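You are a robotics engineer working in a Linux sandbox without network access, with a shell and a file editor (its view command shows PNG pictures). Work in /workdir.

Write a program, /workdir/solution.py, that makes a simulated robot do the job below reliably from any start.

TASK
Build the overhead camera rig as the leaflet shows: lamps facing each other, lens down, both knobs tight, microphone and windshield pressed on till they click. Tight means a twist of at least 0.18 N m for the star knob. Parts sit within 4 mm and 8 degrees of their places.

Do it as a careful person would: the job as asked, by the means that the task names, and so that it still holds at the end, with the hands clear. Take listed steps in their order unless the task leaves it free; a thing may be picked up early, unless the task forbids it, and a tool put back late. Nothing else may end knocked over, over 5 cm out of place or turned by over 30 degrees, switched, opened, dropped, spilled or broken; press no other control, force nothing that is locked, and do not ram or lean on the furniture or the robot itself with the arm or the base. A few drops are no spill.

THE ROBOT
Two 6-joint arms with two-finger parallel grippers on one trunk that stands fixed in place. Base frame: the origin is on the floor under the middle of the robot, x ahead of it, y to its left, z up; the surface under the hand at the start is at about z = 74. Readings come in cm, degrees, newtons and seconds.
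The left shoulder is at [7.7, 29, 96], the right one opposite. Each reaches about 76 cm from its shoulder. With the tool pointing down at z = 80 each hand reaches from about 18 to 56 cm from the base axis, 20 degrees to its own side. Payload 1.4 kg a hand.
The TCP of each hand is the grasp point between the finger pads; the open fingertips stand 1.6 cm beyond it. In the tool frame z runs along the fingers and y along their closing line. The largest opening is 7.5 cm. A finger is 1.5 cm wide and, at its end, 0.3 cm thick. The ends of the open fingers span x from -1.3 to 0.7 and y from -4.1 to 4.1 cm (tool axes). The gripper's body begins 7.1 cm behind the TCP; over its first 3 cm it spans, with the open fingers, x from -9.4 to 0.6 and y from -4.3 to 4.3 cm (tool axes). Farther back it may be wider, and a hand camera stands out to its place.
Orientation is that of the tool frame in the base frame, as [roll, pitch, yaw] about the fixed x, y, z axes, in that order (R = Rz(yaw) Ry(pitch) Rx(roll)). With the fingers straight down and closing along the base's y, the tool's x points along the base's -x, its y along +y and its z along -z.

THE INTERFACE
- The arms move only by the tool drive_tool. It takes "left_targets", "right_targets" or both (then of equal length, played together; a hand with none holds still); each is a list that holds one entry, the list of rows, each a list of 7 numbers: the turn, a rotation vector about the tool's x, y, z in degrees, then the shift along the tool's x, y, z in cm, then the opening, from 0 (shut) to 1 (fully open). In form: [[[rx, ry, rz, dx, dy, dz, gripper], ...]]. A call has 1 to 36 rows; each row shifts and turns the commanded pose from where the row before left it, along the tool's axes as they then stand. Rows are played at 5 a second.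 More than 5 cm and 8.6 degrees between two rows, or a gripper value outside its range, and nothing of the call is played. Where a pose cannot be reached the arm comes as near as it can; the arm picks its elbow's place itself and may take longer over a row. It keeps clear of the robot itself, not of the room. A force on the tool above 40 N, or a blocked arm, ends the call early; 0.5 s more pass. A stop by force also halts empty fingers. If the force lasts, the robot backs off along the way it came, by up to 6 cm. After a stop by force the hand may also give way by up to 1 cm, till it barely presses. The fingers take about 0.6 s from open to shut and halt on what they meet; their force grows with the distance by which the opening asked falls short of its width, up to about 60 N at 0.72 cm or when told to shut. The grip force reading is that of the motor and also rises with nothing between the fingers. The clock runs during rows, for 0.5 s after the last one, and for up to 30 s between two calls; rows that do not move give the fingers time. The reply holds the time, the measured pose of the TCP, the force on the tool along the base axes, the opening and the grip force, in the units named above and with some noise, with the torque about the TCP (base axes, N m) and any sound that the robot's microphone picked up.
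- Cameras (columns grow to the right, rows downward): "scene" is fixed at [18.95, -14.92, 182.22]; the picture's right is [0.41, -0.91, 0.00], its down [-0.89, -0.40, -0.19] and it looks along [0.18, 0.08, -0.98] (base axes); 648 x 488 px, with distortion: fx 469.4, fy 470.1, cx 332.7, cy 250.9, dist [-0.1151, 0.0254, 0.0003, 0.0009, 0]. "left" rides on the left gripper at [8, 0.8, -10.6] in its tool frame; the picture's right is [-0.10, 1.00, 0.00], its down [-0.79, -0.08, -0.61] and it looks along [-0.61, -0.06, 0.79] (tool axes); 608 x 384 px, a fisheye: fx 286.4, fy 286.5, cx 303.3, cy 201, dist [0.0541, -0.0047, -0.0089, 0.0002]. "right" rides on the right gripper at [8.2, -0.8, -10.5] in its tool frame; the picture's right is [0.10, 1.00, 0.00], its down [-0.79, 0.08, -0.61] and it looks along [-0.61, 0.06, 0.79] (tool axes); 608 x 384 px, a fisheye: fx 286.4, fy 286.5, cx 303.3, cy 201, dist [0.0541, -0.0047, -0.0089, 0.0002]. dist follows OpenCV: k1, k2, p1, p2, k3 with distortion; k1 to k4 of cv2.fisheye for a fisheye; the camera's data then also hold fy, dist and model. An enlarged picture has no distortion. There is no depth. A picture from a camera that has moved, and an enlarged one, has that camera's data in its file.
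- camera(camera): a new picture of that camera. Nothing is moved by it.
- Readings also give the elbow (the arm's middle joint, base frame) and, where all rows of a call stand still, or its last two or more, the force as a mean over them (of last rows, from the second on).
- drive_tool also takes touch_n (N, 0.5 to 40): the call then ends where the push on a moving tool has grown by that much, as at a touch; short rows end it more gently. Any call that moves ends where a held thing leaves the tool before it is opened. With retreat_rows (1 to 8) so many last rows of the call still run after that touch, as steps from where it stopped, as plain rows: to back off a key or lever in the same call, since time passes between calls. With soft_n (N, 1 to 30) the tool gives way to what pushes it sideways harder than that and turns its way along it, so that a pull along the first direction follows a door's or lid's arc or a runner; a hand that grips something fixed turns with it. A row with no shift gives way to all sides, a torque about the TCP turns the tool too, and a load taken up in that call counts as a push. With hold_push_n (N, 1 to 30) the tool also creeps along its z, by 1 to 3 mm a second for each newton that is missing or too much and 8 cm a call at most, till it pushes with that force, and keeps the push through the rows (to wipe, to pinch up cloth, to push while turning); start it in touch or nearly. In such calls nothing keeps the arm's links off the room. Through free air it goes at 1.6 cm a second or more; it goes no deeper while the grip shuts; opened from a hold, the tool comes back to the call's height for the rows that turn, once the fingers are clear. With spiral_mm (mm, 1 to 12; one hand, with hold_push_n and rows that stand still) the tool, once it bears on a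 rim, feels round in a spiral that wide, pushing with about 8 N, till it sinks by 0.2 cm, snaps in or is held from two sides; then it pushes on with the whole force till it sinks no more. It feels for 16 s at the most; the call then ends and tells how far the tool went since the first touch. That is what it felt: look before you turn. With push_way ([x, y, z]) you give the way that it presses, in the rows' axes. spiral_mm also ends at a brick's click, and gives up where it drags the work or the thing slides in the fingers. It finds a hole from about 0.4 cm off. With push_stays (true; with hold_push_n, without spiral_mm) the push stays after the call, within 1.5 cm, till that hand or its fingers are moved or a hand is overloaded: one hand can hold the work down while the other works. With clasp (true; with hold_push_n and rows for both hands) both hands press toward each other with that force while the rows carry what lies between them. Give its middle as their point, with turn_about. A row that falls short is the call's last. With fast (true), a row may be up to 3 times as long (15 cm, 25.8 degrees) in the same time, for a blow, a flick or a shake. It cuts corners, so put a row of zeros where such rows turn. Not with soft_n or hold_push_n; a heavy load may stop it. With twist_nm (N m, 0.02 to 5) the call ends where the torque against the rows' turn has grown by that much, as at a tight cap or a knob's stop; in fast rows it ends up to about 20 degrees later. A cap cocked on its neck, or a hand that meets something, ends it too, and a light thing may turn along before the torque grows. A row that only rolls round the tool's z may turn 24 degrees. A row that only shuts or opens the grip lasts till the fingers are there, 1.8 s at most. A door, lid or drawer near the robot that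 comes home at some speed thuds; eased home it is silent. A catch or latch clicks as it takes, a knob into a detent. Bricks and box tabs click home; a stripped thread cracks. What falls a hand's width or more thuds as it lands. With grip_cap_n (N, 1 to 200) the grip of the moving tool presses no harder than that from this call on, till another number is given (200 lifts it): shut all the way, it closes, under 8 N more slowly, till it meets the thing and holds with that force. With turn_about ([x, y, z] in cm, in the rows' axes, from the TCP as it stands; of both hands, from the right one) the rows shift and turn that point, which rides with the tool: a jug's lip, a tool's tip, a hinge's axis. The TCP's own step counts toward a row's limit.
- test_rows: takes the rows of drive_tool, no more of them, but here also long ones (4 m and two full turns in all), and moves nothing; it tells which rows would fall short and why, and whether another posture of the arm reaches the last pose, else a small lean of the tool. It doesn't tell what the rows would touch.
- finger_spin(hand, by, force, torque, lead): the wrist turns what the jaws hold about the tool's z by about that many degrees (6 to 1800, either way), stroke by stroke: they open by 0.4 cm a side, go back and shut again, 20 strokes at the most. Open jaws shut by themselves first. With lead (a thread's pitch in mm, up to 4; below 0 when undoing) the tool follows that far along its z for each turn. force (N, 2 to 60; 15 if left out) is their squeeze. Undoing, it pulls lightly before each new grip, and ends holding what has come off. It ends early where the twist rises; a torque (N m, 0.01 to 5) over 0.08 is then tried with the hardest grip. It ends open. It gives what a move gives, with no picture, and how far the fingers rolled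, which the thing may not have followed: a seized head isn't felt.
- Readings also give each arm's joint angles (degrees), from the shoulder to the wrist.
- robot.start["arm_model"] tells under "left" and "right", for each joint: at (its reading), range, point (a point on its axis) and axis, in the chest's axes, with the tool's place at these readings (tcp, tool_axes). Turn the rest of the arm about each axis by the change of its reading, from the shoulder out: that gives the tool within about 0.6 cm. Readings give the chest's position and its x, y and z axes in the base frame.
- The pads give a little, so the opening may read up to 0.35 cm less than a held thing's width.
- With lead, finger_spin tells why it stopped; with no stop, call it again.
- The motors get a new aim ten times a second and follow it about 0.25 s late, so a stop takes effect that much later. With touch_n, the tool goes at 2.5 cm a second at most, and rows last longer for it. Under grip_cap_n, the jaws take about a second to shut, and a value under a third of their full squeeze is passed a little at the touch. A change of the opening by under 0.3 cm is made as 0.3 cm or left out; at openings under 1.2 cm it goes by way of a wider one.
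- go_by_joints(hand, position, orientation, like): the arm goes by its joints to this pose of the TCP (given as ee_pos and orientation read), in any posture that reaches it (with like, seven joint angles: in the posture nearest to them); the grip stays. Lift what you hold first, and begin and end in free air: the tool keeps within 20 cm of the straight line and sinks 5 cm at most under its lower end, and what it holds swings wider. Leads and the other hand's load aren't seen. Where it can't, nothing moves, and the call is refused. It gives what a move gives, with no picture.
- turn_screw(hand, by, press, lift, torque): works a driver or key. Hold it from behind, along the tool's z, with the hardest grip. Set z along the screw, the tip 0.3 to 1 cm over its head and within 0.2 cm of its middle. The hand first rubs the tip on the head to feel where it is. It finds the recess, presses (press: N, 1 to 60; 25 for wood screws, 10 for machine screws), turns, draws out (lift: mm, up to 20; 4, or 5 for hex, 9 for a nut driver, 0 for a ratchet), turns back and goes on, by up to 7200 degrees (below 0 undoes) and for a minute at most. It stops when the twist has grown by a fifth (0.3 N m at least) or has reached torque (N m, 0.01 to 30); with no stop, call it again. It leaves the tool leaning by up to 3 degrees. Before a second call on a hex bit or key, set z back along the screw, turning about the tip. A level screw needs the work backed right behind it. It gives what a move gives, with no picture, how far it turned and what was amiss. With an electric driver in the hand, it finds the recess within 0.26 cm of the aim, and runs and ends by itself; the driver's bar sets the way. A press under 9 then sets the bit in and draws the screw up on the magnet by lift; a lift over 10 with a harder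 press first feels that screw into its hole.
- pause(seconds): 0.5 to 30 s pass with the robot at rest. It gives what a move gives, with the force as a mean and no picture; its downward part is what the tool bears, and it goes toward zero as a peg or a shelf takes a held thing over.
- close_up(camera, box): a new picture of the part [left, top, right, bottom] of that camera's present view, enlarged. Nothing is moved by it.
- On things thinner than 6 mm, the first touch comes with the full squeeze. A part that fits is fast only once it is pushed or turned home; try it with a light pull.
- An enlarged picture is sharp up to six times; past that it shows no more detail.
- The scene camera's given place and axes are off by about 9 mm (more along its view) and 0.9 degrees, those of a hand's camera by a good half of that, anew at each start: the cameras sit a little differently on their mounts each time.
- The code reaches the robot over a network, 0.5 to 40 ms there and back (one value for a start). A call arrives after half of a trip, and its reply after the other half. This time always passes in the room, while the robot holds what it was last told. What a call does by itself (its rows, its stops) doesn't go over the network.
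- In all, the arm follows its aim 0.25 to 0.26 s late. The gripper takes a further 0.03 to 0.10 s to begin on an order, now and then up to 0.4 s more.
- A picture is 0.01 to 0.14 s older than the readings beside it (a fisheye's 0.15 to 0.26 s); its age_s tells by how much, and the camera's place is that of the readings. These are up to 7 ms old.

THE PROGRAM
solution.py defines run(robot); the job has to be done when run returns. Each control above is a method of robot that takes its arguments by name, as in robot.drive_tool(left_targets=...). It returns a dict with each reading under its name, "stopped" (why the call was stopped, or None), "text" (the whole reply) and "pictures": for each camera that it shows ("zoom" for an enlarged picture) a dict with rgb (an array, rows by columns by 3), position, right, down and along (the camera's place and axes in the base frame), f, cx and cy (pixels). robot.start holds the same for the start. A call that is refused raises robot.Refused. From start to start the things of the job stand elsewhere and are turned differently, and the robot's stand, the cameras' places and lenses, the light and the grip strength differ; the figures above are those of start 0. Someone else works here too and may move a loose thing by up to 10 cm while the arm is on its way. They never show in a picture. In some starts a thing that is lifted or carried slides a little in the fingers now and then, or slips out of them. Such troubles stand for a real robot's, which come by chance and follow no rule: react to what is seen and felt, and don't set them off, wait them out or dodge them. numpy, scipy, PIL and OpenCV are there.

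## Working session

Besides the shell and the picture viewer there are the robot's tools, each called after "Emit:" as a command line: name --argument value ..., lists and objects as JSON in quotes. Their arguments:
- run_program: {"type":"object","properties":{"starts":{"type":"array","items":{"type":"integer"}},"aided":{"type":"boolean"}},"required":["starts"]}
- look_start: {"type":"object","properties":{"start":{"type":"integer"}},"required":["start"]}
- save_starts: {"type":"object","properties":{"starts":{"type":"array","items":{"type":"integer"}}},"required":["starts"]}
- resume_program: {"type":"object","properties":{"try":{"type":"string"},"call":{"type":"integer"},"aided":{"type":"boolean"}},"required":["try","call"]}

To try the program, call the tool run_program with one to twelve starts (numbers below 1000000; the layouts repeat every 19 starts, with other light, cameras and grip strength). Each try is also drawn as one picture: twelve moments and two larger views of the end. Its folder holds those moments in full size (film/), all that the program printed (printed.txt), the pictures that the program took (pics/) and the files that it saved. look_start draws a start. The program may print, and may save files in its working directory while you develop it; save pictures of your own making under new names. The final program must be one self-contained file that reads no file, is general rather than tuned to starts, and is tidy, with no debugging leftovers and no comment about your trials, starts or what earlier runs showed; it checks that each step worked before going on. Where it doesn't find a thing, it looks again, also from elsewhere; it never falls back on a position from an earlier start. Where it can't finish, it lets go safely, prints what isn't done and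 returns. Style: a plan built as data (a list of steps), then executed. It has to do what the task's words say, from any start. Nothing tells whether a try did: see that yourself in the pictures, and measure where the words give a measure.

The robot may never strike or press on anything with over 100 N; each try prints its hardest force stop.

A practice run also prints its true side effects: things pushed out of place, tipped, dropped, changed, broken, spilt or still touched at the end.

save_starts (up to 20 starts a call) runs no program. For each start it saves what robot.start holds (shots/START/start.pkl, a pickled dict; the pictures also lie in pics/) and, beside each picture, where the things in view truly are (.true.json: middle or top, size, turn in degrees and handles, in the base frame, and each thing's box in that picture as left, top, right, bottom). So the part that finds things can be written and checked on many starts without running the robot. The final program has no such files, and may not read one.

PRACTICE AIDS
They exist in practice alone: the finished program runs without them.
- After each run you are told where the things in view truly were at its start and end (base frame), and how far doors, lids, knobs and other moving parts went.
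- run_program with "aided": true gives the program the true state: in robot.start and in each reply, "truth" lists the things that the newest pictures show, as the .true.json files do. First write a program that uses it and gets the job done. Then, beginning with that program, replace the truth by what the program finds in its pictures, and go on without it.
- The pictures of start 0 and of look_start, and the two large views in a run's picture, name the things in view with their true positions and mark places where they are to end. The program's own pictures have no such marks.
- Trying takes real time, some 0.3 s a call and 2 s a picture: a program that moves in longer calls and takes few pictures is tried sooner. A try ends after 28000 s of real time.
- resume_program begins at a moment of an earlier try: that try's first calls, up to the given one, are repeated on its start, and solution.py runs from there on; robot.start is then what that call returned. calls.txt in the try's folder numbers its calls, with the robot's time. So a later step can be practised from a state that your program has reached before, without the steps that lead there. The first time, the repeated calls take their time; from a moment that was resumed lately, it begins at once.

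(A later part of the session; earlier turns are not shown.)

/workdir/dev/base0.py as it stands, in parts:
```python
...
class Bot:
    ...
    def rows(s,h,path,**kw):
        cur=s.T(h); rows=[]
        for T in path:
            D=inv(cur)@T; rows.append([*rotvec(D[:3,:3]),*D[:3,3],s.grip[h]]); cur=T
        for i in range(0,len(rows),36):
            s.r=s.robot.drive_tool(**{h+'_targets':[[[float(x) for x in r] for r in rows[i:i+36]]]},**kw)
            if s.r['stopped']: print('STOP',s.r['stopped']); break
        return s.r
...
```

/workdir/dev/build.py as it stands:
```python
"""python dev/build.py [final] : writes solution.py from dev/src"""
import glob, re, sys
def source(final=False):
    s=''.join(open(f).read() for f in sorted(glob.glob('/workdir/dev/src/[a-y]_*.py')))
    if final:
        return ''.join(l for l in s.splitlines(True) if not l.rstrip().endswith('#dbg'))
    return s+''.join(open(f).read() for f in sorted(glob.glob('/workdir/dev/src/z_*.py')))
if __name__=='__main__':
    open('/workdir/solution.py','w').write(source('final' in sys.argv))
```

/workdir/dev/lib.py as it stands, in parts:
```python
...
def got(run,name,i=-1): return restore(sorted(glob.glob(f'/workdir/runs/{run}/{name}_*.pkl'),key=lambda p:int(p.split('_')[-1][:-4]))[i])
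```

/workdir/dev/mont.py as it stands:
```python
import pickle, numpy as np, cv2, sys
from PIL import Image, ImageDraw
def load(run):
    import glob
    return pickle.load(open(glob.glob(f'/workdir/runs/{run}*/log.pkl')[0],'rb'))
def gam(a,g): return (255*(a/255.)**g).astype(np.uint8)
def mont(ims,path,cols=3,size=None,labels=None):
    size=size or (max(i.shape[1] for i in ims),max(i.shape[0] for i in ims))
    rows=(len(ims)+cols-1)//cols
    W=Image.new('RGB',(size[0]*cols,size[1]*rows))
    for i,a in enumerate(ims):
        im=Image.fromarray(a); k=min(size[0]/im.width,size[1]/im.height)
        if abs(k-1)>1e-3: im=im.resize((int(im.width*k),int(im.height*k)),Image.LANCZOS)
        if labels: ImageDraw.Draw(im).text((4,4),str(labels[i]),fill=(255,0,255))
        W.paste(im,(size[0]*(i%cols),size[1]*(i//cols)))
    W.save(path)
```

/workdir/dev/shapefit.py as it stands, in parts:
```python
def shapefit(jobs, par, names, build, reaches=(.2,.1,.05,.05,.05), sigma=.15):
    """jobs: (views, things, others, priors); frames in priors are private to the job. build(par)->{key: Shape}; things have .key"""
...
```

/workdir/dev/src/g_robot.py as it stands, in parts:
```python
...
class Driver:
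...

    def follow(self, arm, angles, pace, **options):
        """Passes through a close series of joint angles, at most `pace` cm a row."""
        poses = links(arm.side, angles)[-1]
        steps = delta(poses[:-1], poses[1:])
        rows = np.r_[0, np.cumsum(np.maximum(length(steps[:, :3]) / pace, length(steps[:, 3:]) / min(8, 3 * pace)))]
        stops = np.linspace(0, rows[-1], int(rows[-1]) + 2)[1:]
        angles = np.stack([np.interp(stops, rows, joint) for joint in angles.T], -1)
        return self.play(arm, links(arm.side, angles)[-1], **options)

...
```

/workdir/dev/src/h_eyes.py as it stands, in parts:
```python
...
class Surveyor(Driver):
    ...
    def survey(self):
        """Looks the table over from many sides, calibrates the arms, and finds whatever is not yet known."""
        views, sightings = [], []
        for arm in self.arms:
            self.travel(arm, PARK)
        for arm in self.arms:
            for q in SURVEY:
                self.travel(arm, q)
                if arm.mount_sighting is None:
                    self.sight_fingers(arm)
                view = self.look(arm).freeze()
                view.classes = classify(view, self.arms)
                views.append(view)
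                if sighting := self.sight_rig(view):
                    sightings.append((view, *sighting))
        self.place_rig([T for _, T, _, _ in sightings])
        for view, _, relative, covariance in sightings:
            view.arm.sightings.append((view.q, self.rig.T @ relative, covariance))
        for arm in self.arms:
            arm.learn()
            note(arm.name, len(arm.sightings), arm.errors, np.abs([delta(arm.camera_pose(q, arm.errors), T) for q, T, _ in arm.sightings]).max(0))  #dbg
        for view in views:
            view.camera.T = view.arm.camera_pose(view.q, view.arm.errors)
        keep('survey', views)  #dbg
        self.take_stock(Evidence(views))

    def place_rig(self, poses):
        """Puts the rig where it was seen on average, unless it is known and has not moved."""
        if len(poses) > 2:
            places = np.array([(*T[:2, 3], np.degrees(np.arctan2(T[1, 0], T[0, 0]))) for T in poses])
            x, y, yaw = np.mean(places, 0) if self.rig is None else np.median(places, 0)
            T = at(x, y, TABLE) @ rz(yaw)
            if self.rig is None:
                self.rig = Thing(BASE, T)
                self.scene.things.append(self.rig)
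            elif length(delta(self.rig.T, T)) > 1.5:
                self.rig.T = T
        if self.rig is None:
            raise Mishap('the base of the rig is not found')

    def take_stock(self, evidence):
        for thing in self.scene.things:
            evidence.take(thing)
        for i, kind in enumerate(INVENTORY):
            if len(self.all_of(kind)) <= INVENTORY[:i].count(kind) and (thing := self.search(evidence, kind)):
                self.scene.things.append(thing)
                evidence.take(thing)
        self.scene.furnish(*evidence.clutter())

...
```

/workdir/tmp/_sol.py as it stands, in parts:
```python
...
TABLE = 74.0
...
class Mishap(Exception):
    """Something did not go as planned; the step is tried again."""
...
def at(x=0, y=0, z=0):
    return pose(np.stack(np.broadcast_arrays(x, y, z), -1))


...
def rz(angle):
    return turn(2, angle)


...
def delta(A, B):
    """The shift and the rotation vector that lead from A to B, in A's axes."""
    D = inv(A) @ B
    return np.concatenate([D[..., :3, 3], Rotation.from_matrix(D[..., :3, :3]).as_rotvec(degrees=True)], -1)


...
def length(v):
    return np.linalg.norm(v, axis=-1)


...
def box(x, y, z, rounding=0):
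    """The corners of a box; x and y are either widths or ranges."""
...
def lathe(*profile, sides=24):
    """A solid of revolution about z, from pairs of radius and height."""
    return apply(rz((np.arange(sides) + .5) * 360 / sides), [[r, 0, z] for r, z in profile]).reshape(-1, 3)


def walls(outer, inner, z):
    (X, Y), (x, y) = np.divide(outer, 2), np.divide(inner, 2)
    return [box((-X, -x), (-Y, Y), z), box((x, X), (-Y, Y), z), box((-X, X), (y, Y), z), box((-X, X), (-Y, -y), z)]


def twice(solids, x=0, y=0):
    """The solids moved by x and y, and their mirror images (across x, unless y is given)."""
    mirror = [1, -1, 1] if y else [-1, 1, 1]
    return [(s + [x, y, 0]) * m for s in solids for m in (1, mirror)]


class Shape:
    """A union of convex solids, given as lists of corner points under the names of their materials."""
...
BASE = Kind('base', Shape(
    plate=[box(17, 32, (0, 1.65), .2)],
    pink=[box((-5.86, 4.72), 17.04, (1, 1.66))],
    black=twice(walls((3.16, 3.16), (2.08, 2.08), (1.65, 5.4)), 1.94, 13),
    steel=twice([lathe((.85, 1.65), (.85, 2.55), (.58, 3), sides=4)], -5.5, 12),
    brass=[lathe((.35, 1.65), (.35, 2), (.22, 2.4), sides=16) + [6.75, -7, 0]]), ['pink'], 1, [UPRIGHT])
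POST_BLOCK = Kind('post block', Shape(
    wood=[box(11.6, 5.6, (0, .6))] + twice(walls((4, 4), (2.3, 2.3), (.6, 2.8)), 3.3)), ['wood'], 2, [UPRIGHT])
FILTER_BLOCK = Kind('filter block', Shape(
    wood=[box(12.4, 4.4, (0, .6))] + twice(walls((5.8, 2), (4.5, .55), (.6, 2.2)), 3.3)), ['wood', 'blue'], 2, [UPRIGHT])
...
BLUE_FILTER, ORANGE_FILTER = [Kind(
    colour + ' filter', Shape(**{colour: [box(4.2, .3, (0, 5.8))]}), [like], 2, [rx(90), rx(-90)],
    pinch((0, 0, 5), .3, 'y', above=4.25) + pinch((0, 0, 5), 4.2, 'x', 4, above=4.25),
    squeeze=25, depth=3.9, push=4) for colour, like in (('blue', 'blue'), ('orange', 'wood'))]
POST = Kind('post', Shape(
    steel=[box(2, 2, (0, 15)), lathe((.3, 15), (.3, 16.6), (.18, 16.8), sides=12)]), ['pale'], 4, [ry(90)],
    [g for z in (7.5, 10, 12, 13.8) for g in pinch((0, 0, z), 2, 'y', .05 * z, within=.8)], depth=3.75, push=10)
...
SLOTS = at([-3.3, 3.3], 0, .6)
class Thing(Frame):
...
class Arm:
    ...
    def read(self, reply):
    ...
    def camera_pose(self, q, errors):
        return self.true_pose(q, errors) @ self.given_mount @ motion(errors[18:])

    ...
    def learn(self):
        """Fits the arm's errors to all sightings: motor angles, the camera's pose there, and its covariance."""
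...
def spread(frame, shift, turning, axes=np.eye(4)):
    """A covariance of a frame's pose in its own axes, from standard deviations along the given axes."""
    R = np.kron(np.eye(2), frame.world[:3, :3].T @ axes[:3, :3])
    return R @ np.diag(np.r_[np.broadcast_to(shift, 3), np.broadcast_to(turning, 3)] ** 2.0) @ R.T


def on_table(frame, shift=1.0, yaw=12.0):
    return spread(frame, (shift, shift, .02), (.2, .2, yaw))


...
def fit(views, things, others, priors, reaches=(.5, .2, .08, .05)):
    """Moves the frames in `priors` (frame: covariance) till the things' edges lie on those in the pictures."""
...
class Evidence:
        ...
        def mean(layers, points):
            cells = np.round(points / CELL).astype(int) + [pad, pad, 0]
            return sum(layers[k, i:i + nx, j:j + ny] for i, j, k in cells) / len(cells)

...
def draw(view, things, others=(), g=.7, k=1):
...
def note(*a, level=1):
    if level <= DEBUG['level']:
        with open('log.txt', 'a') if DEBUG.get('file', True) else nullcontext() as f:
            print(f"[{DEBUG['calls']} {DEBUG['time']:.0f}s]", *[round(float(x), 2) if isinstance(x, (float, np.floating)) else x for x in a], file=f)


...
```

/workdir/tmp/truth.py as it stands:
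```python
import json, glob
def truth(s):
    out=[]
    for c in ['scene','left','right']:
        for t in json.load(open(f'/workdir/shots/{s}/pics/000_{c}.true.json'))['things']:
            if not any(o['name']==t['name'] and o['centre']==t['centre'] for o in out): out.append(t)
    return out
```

View /workdir/tmp/a.png

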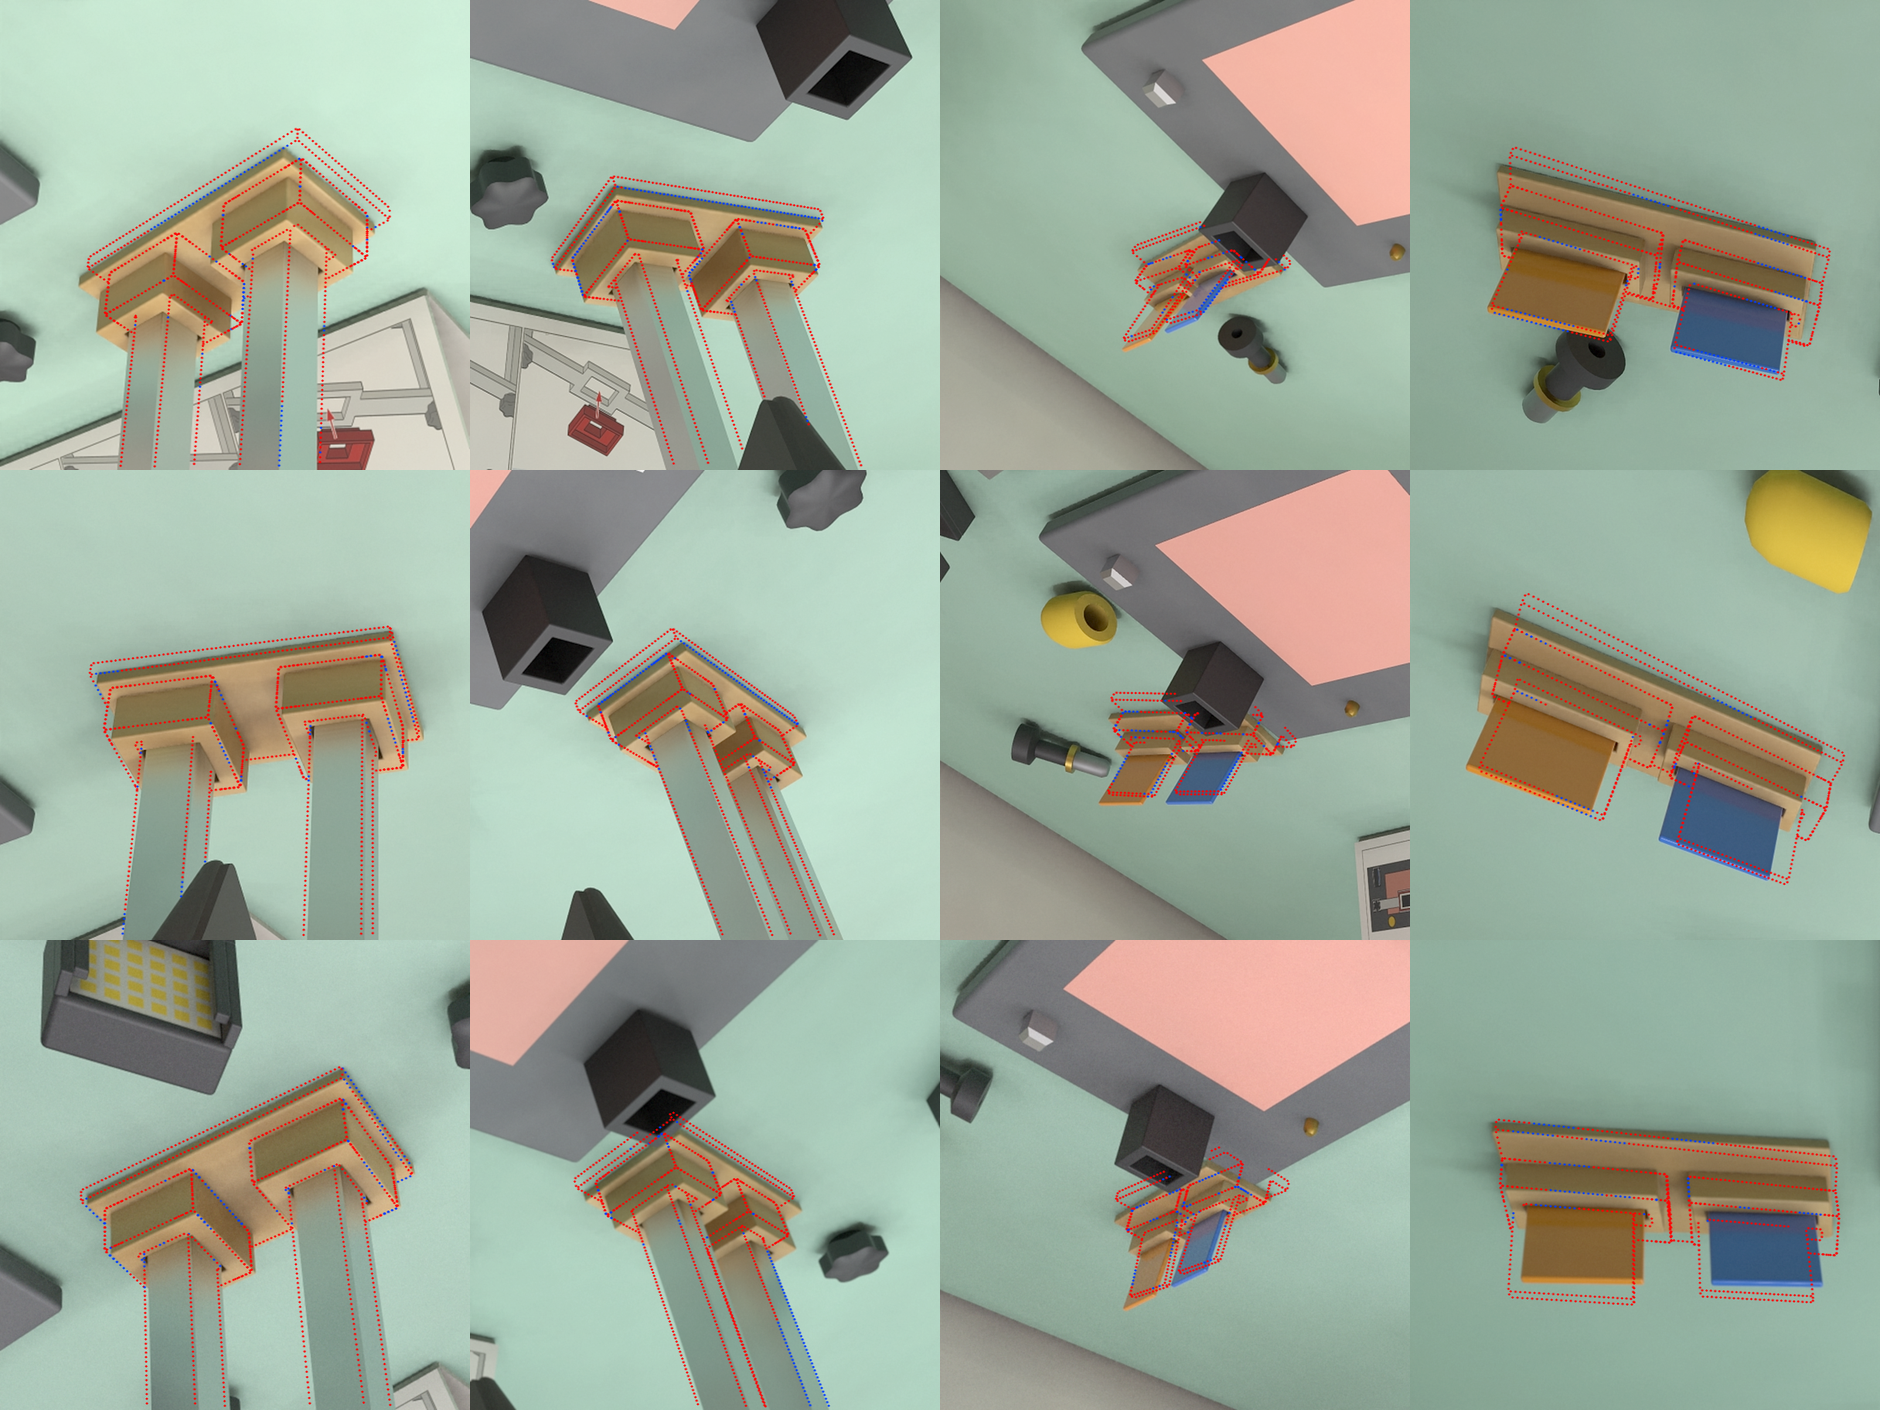

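```bash
cd /workdir; python - <<'E'
p='/workdir/dev/src/g_robot.py'; s=open(p).read()
s=s.replace("""    def follow(self, arm, angles, pace, **options):
        \"\"\"Passes through a close series of joint angles, at most `pace` cm a row.\"\"\"""","""    def follow(self, arm, angles, pace, rest=2, **options):
        \"\"\"Passes through a close series of joint angles, at most `pace` cm a row, and rests for some rows.\"\"\"""")
s=s.replace("stops = np.linspace(0, rows[-1], int(rows[-1]) + 2)[1:]","stops = np.r_[np.linspace(0, rows[-1], int(rows[-1]) + 2)[1:], [rows[-1]] * rest]")
open(p,'w').write(s)
p='/workdir/dev/src/h_eyes.py'; s=open(p).read()
a=s.index("        self.place_rig([T for"); b=s.index("        for view in views:\n            view.camera.T")
s=s[:a]+"""        self.calibrate(sightings)
"""+s[b:]
a=s.index("    def place_rig("); b=s.index("    def take_stock")
s=s[:a]+'''    def calibrate(self, sightings):
        """The first survey places the rig and fits the arms to it; a later one only checks that it has not moved."""
        if len(sightings) > 3:
            x, y, yaw = np.median([(*T[:2, 3], np.arctan2(T[1, 0], T[0, 0])) for _, T, _, _ in sightings], 0)
            seen = at(x, y, TABLE) @ rz(np.degrees(yaw))
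        elif self.rig is None:
            raise Mishap('the base of the rig is not found')
        else:
            return
        if self.rig is None:
            self.rig = Thing(BASE, seen)
            self.scene.things.append(self.rig)
            for _ in range(3):
                self.rig.T = at(*-np.mean([arm.errors[:2] for arm in self.arms], 0)) @ self.rig.T
                for arm in self.arms:
                    arm.sightings = [(view.q, self.rig.T @ relative, covariance)
                                     for view, _, relative, covariance in sightings if view.arm is arm]
                    arm.learn()
            for arm in self.arms:  #dbg
                note(arm.name, len(arm.sightings), arm.errors, np.abs([delta(arm.camera_pose(q, arm.errors), T) for q, T, _ in arm.sightings]).max(0))  #dbg
            note('rig', self.rig.T[:2, 3], np.degrees(self.rig.T[1, 0]))  #dbg
        elif length(delta(self.rig.T, seen)) > 1:
            self.rig.T = seen

'''+s[b:]
open(p,'w').write(s)
E
python dev/build.py
```

```text
(no output)
```

Emit:
run_program --starts '[28,26,30]'

```text
start 28: the program ran to its end; ended at 77 s after 88 calls; force stops 0; side effects: none; picture: runs/008_start28/film.png
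truly, at the start (base frame, cm): square post middle [45.4, 33.5, 83.0], turned -97.0 degrees; video lamp middle [37.1, 42.4, 78.0], turned 86.0 degrees; orange filter middle [39.7, -28.7, 77.5], turned -124.0 degrees; square post middle [44.5, 26.9, 83.0], turned -97.0 degrees; video lamp middle [61.6, 0.1, 78.0], turned -11.0 degrees; blue filter middle [43.3, -23.2, 77.5], turned -124.0 degrees; cross bar middle [30.1, 15.7, 74.5], turned -89.0 degrees; camera cradle middle [30.6, -40.4, 75.2], turned -142.0 degrees; little camera middle [53.6, 29.1, 75.9], turned 81.0 degrees; star knob middle [62.2, 10.6, 75.0], turned 121.0 degrees; star knob middle [31.3, 35.1, 75.0], turned 8.0 degrees; microphone middle [30.8, -24.8, 75.1], turned 142.0 degrees; windshield middle [61.9, -8.8, 75.5], turned 176.0 degrees; filter block middle [41.6, -26.0, 75.1], turned -124.0 degrees; post block middle [45.0, 30.2, 75.4], turned -97.0 degrees; rig base middle [46.5, -1.0, 76.7], turned -90.0 degrees
truly, at the end (base frame, cm): square post middle [45.4, 33.5, 83.0], turned -97.0 degrees; video lamp middle [37.1, 42.4, 78.0], turned 86.0 degrees; orange filter middle [39.7, -28.7, 77.5], turned -124.0 degrees; square post middle [44.5, 26.9, 83.0], turned -97.0 degrees; video lamp middle [61.6, 0.1, 78.0], turned -11.0 degrees; blue filter middle [43.3, -23.2, 77.5], turned -124.0 degrees; cross bar middle [30.1, 15.7, 74.5], turned -89.0 degrees; camera cradle middle [30.6, -40.4, 75.2], turned -142.0 degrees; little camera middle [53.6, 29.1, 75.9], turned 81.0 degrees; star knob middle [62.2, 10.6, 75.0], turned 121.0 degrees; star knob middle [31.3, 35.1, 75.0], turned 8.0 degrees; microphone middle [30.8, -24.8, 75.1], turned 142.0 degrees; windshield middle [61.9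, -8.8, 75.5], turned 176.0 degrees; post block middle [45.0, 30.2, 75.4], turned -97.0 degrees; filter block middle [41.6, -26.0, 75.1], turned -124.0 degrees; white candle middle [53.0, 55.8, 78.7], turned -90.0 degrees

start 26: the program ran to its end; ended at 69 s after 82 calls; force stops 0; side effects: none; picture: runs/008_start26/film.png
truly, at the start (base frame, cm): square post middle [51.3, 17.9, 83.0], turned -99.0 degrees; video lamp middle [39.0, 20.7, 78.0], turned -152.0 degrees; orange filter middle [50.0, -38.9, 77.5], turned -90.0 degrees; square post middle [50.3, 11.4, 83.0], turned -99.0 degrees; video lamp middle [59.1, -14.4, 78.0], turned -99.0 degrees; blue filter middle [49.9, -32.3, 77.5], turned -90.0 degrees; cross bar middle [25.5, -9.8, 74.5], turned -100.0 degrees; camera cradle middle [25.1, -34.8, 75.2], turned 122.0 degrees; little camera middle [27.7, 29.0, 75.9], turned -168.0 degrees; star knob middle [50.2, 26.4, 75.0], turned -58.0 degrees; star knob middle [59.8, 3.6, 75.0], turned -135.0 degrees; microphone middle [33.9, -34.0, 75.1], turned -167.0 degrees; windshield middle [35.7, -43.3, 75.5], turned 105.0 degrees; rig base middle [41.5, -11.0, 76.7], turned -90.0 degrees; post block middle [50.8, 14.6, 75.4], turned -99.0 degrees; filter block middle [50.1, -35.6, 75.1], turned -90.0 degrees
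truly, at the end (base frame, cm): square post middle [51.3, 17.9, 83.0], turned -99.0 degrees; video lamp middle [39.0, 20.7, 78.0], turned -152.0 degrees; orange filter middle [50.0, -38.9, 77.5], turned -90.0 degrees; square post middle [50.3, 11.4, 83.0], turned -99.0 degrees; video lamp middle [59.1, -14.4, 78.0], turned -99.0 degrees; blue filter middle [49.9, -32.3, 77.5], turned -90.0 degrees; cross bar middle [25.5, -9.8, 74.5], turned -100.0 degrees; camera cradle middle [25.1, -34.8, 75.2], turned 122.0 degrees; little camera middle [27.7, 29.0, 75.9], turned -168.0 degrees; star knob middle [50.2, 26.4, 75.0], turned -58.0 degrees; star knob middle [59.8, 3.6, 75.0], turned -135.0 degrees; microphone middle [33.9, -34.0, 75.1], turned -167.0 degrees; windshield middle [35.7, -43.3, 75.5], turned 105.0 degrees; rig base middle [41.5, -11.0, 76.7], turned -90.0 degrees; white candle middle [48.0, 45.8, 78.7], turned -90.0 degrees; post block middle [50.8, 14.6, 75.4], turned -99.0 degrees

start 30: the program ran to its end; ended at 69 s after 84 calls; force stops 0; side effects: none; picture: runs/008_start30/film.png
truly, at the start (base frame, cm): square post middle [64.3, 27.3, 83.0], turned -106.0 degrees; video lamp middle [40.1, 20.2, 78.0], turned -154.0 degrees; orange filter middle [53.7, -41.0, 77.5], turned -102.0 degrees; square post middle [62.5, 21.0, 83.0], turned -106.0 degrees; video lamp middle [37.3, -20.6, 78.0], turned -36.0 degrees; blue filter middle [55.1, -34.5, 77.5], turned -102.0 degrees; cross bar middle [33.7, -0.2, 74.5], turned -92.0 degrees; camera cradle middle [45.8, -37.7, 75.2], turned -91.0 degrees; little camera middle [34.9, 36.9, 75.9], turned 61.0 degrees; star knob middle [31.5, 22.5, 75.0], turned 133.0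 degrees; star knob middle [66.0, 8.0, 75.0], turned 143.0 degrees; microphone middle [63.5, -28.0, 75.1], turned -155.0 degrees; windshield middle [44.1, -28.5, 75.5], turned 125.0 degrees; filter block middle [54.6, -37.8, 75.1], turned -102.0 degrees; post block middle [63.4, 24.2, 75.4], turned -106.0 degrees; rig base middle [51.5, -6.0, 76.7], turned -90.0 degrees
truly, at the end (base frame, cm): square post middle [64.3, 27.3, 83.0], turned -106.0 degrees; video lamp middle [40.1, 20.2, 78.0], turned -154.0 degrees; orange filter middle [53.7, -41.0, 77.5], turned -102.0 degrees; square post middle [62.5, 21.0, 83.0], turned -106.0 degrees; video lamp middle [37.3, -20.6, 78.0], turned -36.0 degrees; blue filter middle [55.1, -34.5, 77.5], turned -102.0 degrees; cross bar middle [33.7, -0.2, 74.5], turned -92.0 degrees; camera cradle middle [45.8, -37.7, 75.2], turned -91.0 degrees; little camera middle [34.9, 36.9, 75.9], turned 61.0 degrees; star knob middle [31.5, 22.5, 75.0], turned 133.0 degrees; star knob middle [66.0, 8.0, 75.0], turned 143.0 degrees; microphone middle [63.5, -28.0, 75.1], turned -155.0 degrees; windshield middle [44.1, -28.5, 75.5], turned 125.0 degrees; filter block middle [54.6, -37.8, 75.1], turned -102.0 degrees; rig base middle [51.5, -6.0, 76.7], turned -90.0 degrees; white candle middle [58.0, 50.8, 78.7], turned -90.0 degrees
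```

```bash
cd /workdir; grep -h -E "\] (left|right|rig) [0-9\[]" runs/008*/log.txt | cut -c1-220;  grep -h -E "s\] [a-z]" runs/008_start28/log.txt | tail -15 | cut -c9- | tr '\n' ';'
cat > tmp/t8.py <<'E'
exec(open('/workdir/dev/lib.py').read())
ims=[]
for s in (28,26):
    d,log=got(f'008_start{s}','zooms')
    for t,views in log:
        if t.kind in (POST_BLOCK,FILTER_BLOCK):
            th=[t]+[x for x in d.scene.things if x.parent is t]
            for v in views[1:4:2] if t.kind is POST_BLOCK else views: ims.append(draw(v,th,d.scene.things))
mont(ims[:12],'tmp/a.png',4,(400,400))
E
python tmp/t8.py
```

```text
[48 33s] left 7 [ 0.33  0.   -0.01 -0.29 -0.32 -0.24  0.66  0.23 -1.43 -0.84 -0.02  2.53  0.    0.07  0.06  0.18  0.52 -0.   -0.02 -0.09 -1.25 -0.28  0.35  0.38] [0.11 0.13 0.17 0.11 0.16 0.15]
[48 33s] right 7 [-0.33 -0.    0.35  0.33 -0.18 -0.2  -0.55 -0.11 -0.19 -1.34  0.6   0.48  0.    0.06  0.07  0.2   0.59 -0.   -0.2   0.32 -0.81 -0.25  0.12 -0.13] [0.19 0.35 0.07 0.35 0.29 0.32]
[48 33s] rig [ 41.61 -11.68] -0.89
[48 33s] left 7 [-0.01 -0.27  0.32 -0.09 -0.54 -0.34  0.95  0.01  0.22  0.99  0.32 -0.24  0.    0.06  0.07  0.25  0.63 -0.   -0.03  0.13 -0.79  0.23 -0.07  0.16] [0.16 0.1  0.11 0.13 0.09 0.24]
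[48 33s] right 7 [ 0.01  0.27  0.02  0.1  -0.97 -0.14 -0.4   0.19  0.37  4.11  2.08 -2.53  0.    0.07  0.07  0.34  0.69 -0.   -0.23 -0.32 -0.5   0.14  0.01 -0.53] [0.15 0.08 0.11 0.11 0.12 0.28]
[48 33s] rig [44.92 -2.02] -1.23
[48 32s] left 7 [ 0.04 -0.01  0.19 -0.28 -0.1  -0.01  0.02 -0.44 -0.14  1.56 -1.63 -1.05  0.    0.07  0.07  0.3   0.57 -0.   -0.38 -0.03  1.04  0.21  0.71 -0.34] [0.12 0.11 0.08 0.17 0.11 0.18]
[48 32s] right 7 [-0.04  0.01  0.38  0.16 -0.6   0.07  0.21  0.13  0.66  1.56  1.42 -1.27  0.    0.05  0.08  0.27  0.77 -0.    0.22 -0.39  0.46  0.12  0.15  0.03] [0.08 0.07 0.06 0.12 0.14 0.15]
[48 32s] rig [50.35 -6.45] -0.44
 post block [43.08 29.37] 0.24; filter block [ 39.69 -26.95] 0.37; cradle [ 28.27 -41.2 ] 0.34; windshield [ 62.13 -10.46] 0.62; cross bar [28.95 14.99] 0.66; lamp [60.05 -1.35] 0.41; lamp [36.51 41.61] 0.33; camera [52.7  27.87] 0.41; microphone [ 28.81 -28.48] 0.55; star knob [30.45 34.44] 0.47; star knob [60.72  9.24] 0.43; blue filter [ 41.53 -24.29] 0.68; orange filter [ 37.75 -29.63] 0.63; post [44.02 32.33] 0.38; post [42.58 26.  ] 0.37;
```

View /workdir/tmp/a.png

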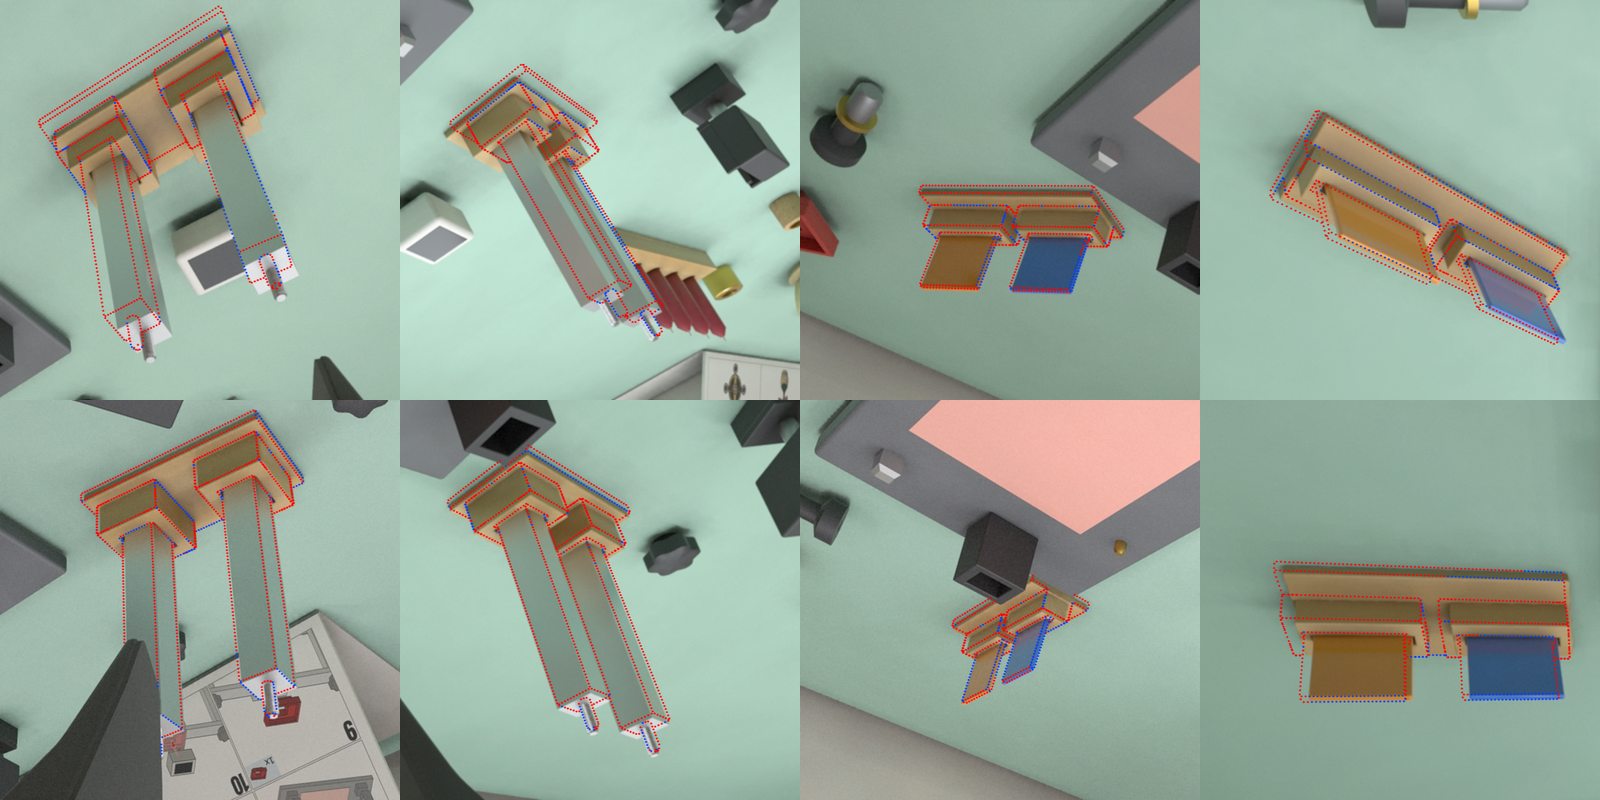

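```bash
cd /workdir; cat dev/shapefit.py; python - <<'E'
import sys; sys.path[:0]=['/workdir/tmp']
from truth import truth
for t in truth(0):
    print(t['name'],t.get('size'),t.get('foot_top_z'))
E
```

```text
def shapefit(jobs, par, names, build, reaches=(.2,.1,.05,.05,.05), sigma=.15):
    """jobs: (views, things, others, priors); frames in priors are private to the job. build(par)->{key: Shape}; things have .key"""
    starts=[{f:f.T for f in j[3]} for j in jobs]
    for reach in reaches:
        S=build(par); dS=[{k:(v.corners-S[k].corners)/1e-3 for k,v in build({**par,n:par[n]+1e-3}).items()} for n in names]
        Hs=np.eye(len(names))/sigma**2; bs=np.zeros(len(names)); keep=[]; res=[]
        for (views,things,others,priors),st in zip(jobs,starts):
            for t in list(things)+list(others):
                if hasattr(t,'key'): t.shape=S[t.key]
            frames=list(priors); n=6*len(frames)
            P=linalg.block_diag(*[np.linalg.inv(priors[f]) for f in frames])
            H=np.zeros((n+len(names),)*2); b=np.zeros(len(H))
            for v in views:
                for t in things:
                    e=v.edges(t,[*things,*others])
                    if not e: continue
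                    e.match(reach); r=e.misses(); J=e.jacobian(frames); Js=np.zeros((len(r),len(names)))
                    if hasattr(t,'key'):
                        A,B=t.shape.corners[t.shape.edges[:,0]],t.shape.corners[t.shape.edges[:,1]]
                        u=np.clip(((e.points[:,None]-A)*(B-A)).sum(2)/((B-A)**2).sum(1),0,1); k=length(A+u[...,None]*(B-A)-e.points[:,None]).argmin(1); u=u[np.arange(len(k)),k][:,None]
                        for i,d in enumerate(dS):
                            dp=d[t.key][t.shape.edges[k,0]]*(1-u)+d[t.key][t.shape.edges[k,1]]*u
                            Js[:,i]=((v.pixels(apply(t.world,e.points+dp*1e-3))-v.pixels(apply(t.world,e.points)))*e.normals).sum(1)*1e3
                    J=np.c_[J,Js]; w=e.weight/(1+(r/max(.35*e.width,1.5*e.noise))**2)**2/e.noise**2*min(1,150/len(r))
                    H+=J.T@(J*w[:,None]); b+=J.T@(r*w); res+=list(np.abs(r[e.weight>.3])/e.scale)
            H[:n,:n]+=P; b[:n]-=P@np.concatenate([delta(st[f],f.T) for f in frames])
            Ai=np.linalg.inv(H[:n,:n]); Hs+=H[n:,n:]-H[n:,:n]@Ai@H[:n,n:]; bs+=b[n:]-H[n:,:n]@Ai@b[:n]; keep.append((frames,Ai,H[:n,n:],b[:n]))
        d=np.linalg.solve(Hs,bs)
        for i,nm in enumerate(names): par[nm]+=d[i]
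        for frames,Ai,Hc,b in keep:
            for f,x in zip(frames,(Ai@(b-Hc@d)).reshape(-1,6)): f.T=f.T@motion(x)
    S=build(par)
    for j in jobs:
        for t in list(j[1])+list(j[2]):
            if hasattr(t,'key'): t.shape=S[t.key]
    print('median miss cm',round(float(np.median(res)),4),' '.join(f'{n}={par[n]:.3f}({s:.3f})' for n,s in zip(names,np.sqrt(np.diag(np.linalg.inv(Hs))))))
square post [2.0, 2.0, 16.8] [74.6, 91.4]
video lamp [5.0, 3.4, 8.0] [74.0, 82.0]
orange filter [4.2, 0.3, 5.8] [74.6, 80.4]
square post [2.0, 2.0, 16.8] [74.6, 91.4]
video lamp [5.0, 3.4, 8.0] [74.0, 82.0]
blue filter [4.2, 0.3, 5.8] [74.6, 80.4]
cross bar [29.2, 5.6, 1.0] [74.0, 75.0]
camera cradle [6.7, 4.9, 2.4] [74.0, 76.4]
little camera [5.8, 4.0, 3.8] [74.0, 77.8]
star knob [3.2, 2.8, 2.0] [74.0, 76.0]
star knob [3.2, 2.8, 2.0] [74.0, 76.0]
microphone [2.8, 2.8, 6.0] [73.4, 76.9]
windshield [3.0, 3.0, 3.8] [74.0, 77.0]
rig base [32.0, 17.0, 5.4] [74.0, 79.4]
filter block [12.4, 4.4, 2.2] [74.0, 76.2]
post block [11.6, 5.6, 2.8] [74.0, 76.8]
```

```bash
cd /workdir; cat > tmp/t8.py <<'E'
exec(open('/workdir/dev/lib.py').read())
par=dict(pl=11.6,pw=5.6,ph=.6,po=4,pi=2.3,pt=2.8,fl=12.4,fw=4.4,fh=.6,fo=5.8,fp=2,fi=4.5,fj=.55,ft=2.2,w=2,h=15,r=.3,s1=16.6,r2=.18,s2=16.8,a=4.2,b=.3,c=5.8,sp=3.3,sf=3.3)
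def build(p):
    return {POST_BLOCK:Shape(wood=[box(p['pl'],p['pw'],(0,p['ph']))]+twice(walls((p['po'],)*2,(p['pi'],)*2,(p['ph'],p['pt'])),p['sp'])),
     FILTER_BLOCK:Shape(wood=[box(p['fl'],p['fw'],(0,p['fh']))]+twice(walls((p['fo'],p['fp']),(p['fi'],p['fj']),(p['fh'],p['ft'])),p['sf'])),
     POST:Shape(steel=[box(p['w'],p['w'],(0,p['h'])),lathe((p['r'],p['h']),(p['r'],p['s1']),(p['r2'],p['s2']),sides=12)]),
     BLUE_FILTER:Shape(blue=[box(p['a'],p['b'],(0,p['c']))]),ORANGE_FILTER:Shape(orange=[box(p['a'],p['b'],(0,p['c']))])}
jobs=[]
for s in (28,26,30):
    d,log=got(f'008_start{s}','zooms')
    for t,views in log:
        if t.kind in (POST_BLOCK,FILTER_BLOCK):
            kids=[x for x in d.scene.things if x.parent is t]
            for x in kids: x.T=SLOTS[int(x.T[0,3]>0)].copy()
            th=[t]+kids
            for x in th: x.key=x.kind
            pr={v.camera:spread(v.camera,.15,.2) for v in views}
            fit(views,th,d.scene.things,{t:on_table(t),**pr},(1.3,.8,.5,.3,.2))
            jobs.append((views,th,[x for x in d.scene.things if x not in th],{t:on_table(t),**pr,**{x:spread(x,(.1,.1,.01),(2,2,2)) for x in kids}}))
shapefit(jobs,par,[k for k in par if k not in('sp','sf')],build,(.4,.3,.2,.15,.1,.08,.05,.05))
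for j in jobs: print([delta(SLOTS[int(x.T[0,3]>0)],x.T) for x in j[1][1:]])
ims=[draw(v,j[1],j[2]) for j in jobs[:4] for v in j[0][-2:]]
mont(ims,'tmp/a.png',4,(450,450))
E
python tmp/t8.py
```

```text
median miss cm 0.0062 pl=11.589(0.009) pw=5.584(0.006) ph=0.524(0.005) po=3.974(0.004) pi=2.362(0.008) pt=2.731(0.005) fl=12.424(0.017) fw=4.344(0.011) fh=0.539(0.006) fo=5.582(0.014) fp=1.753(0.007) fi=4.445(0.030) fj=0.436(0.013) ft=2.169(0.008) w=2.003(0.002) h=14.975(0.013) r=0.286(0.003) s1=16.599(0.037) r2=0.198(0.009) s2=16.778(0.017) a=4.162(0.006) b=0.270(0.003) c=5.750(0.013)
[array([ 0.  , -0.01,  0.  , -0.09, -0.09,  0.02]), array([ 0.  , -0.  , -0.  , -0.05, -0.07,  0.11])]
[array([ 0.02, -0.04, -0.01, -1.54,  0.18, -0.2 ]), array([-0.09, -0.03,  0.  , -1.5 ,  0.21, -0.03])]
[array([ 0.  , -0.  , -0.  ,  0.03, -0.13,  0.27]), array([ 0.01, -0.  ,  0.  ,  0.  , -0.15,  0.1 ])]
[array([ 0.01,  0.01, -0.  , -1.98,  0.06, -0.01]), array([ 0.01,  0.03,  0.  , -1.93, -0.08,  0.08])]
[array([ 0.  , -0.01, -0.  ,  0.02, -0.04,  0.14]), array([-0.  ,  0.  , -0.  ,  0.02, -0.01,  0.04])]
[array([ 0.03, -0.02, -0.01, -2.42, -0.01,  0.17]), array([ 0.05,  0.05,  0.01, -2.06, -0.12,  0.17])]
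```

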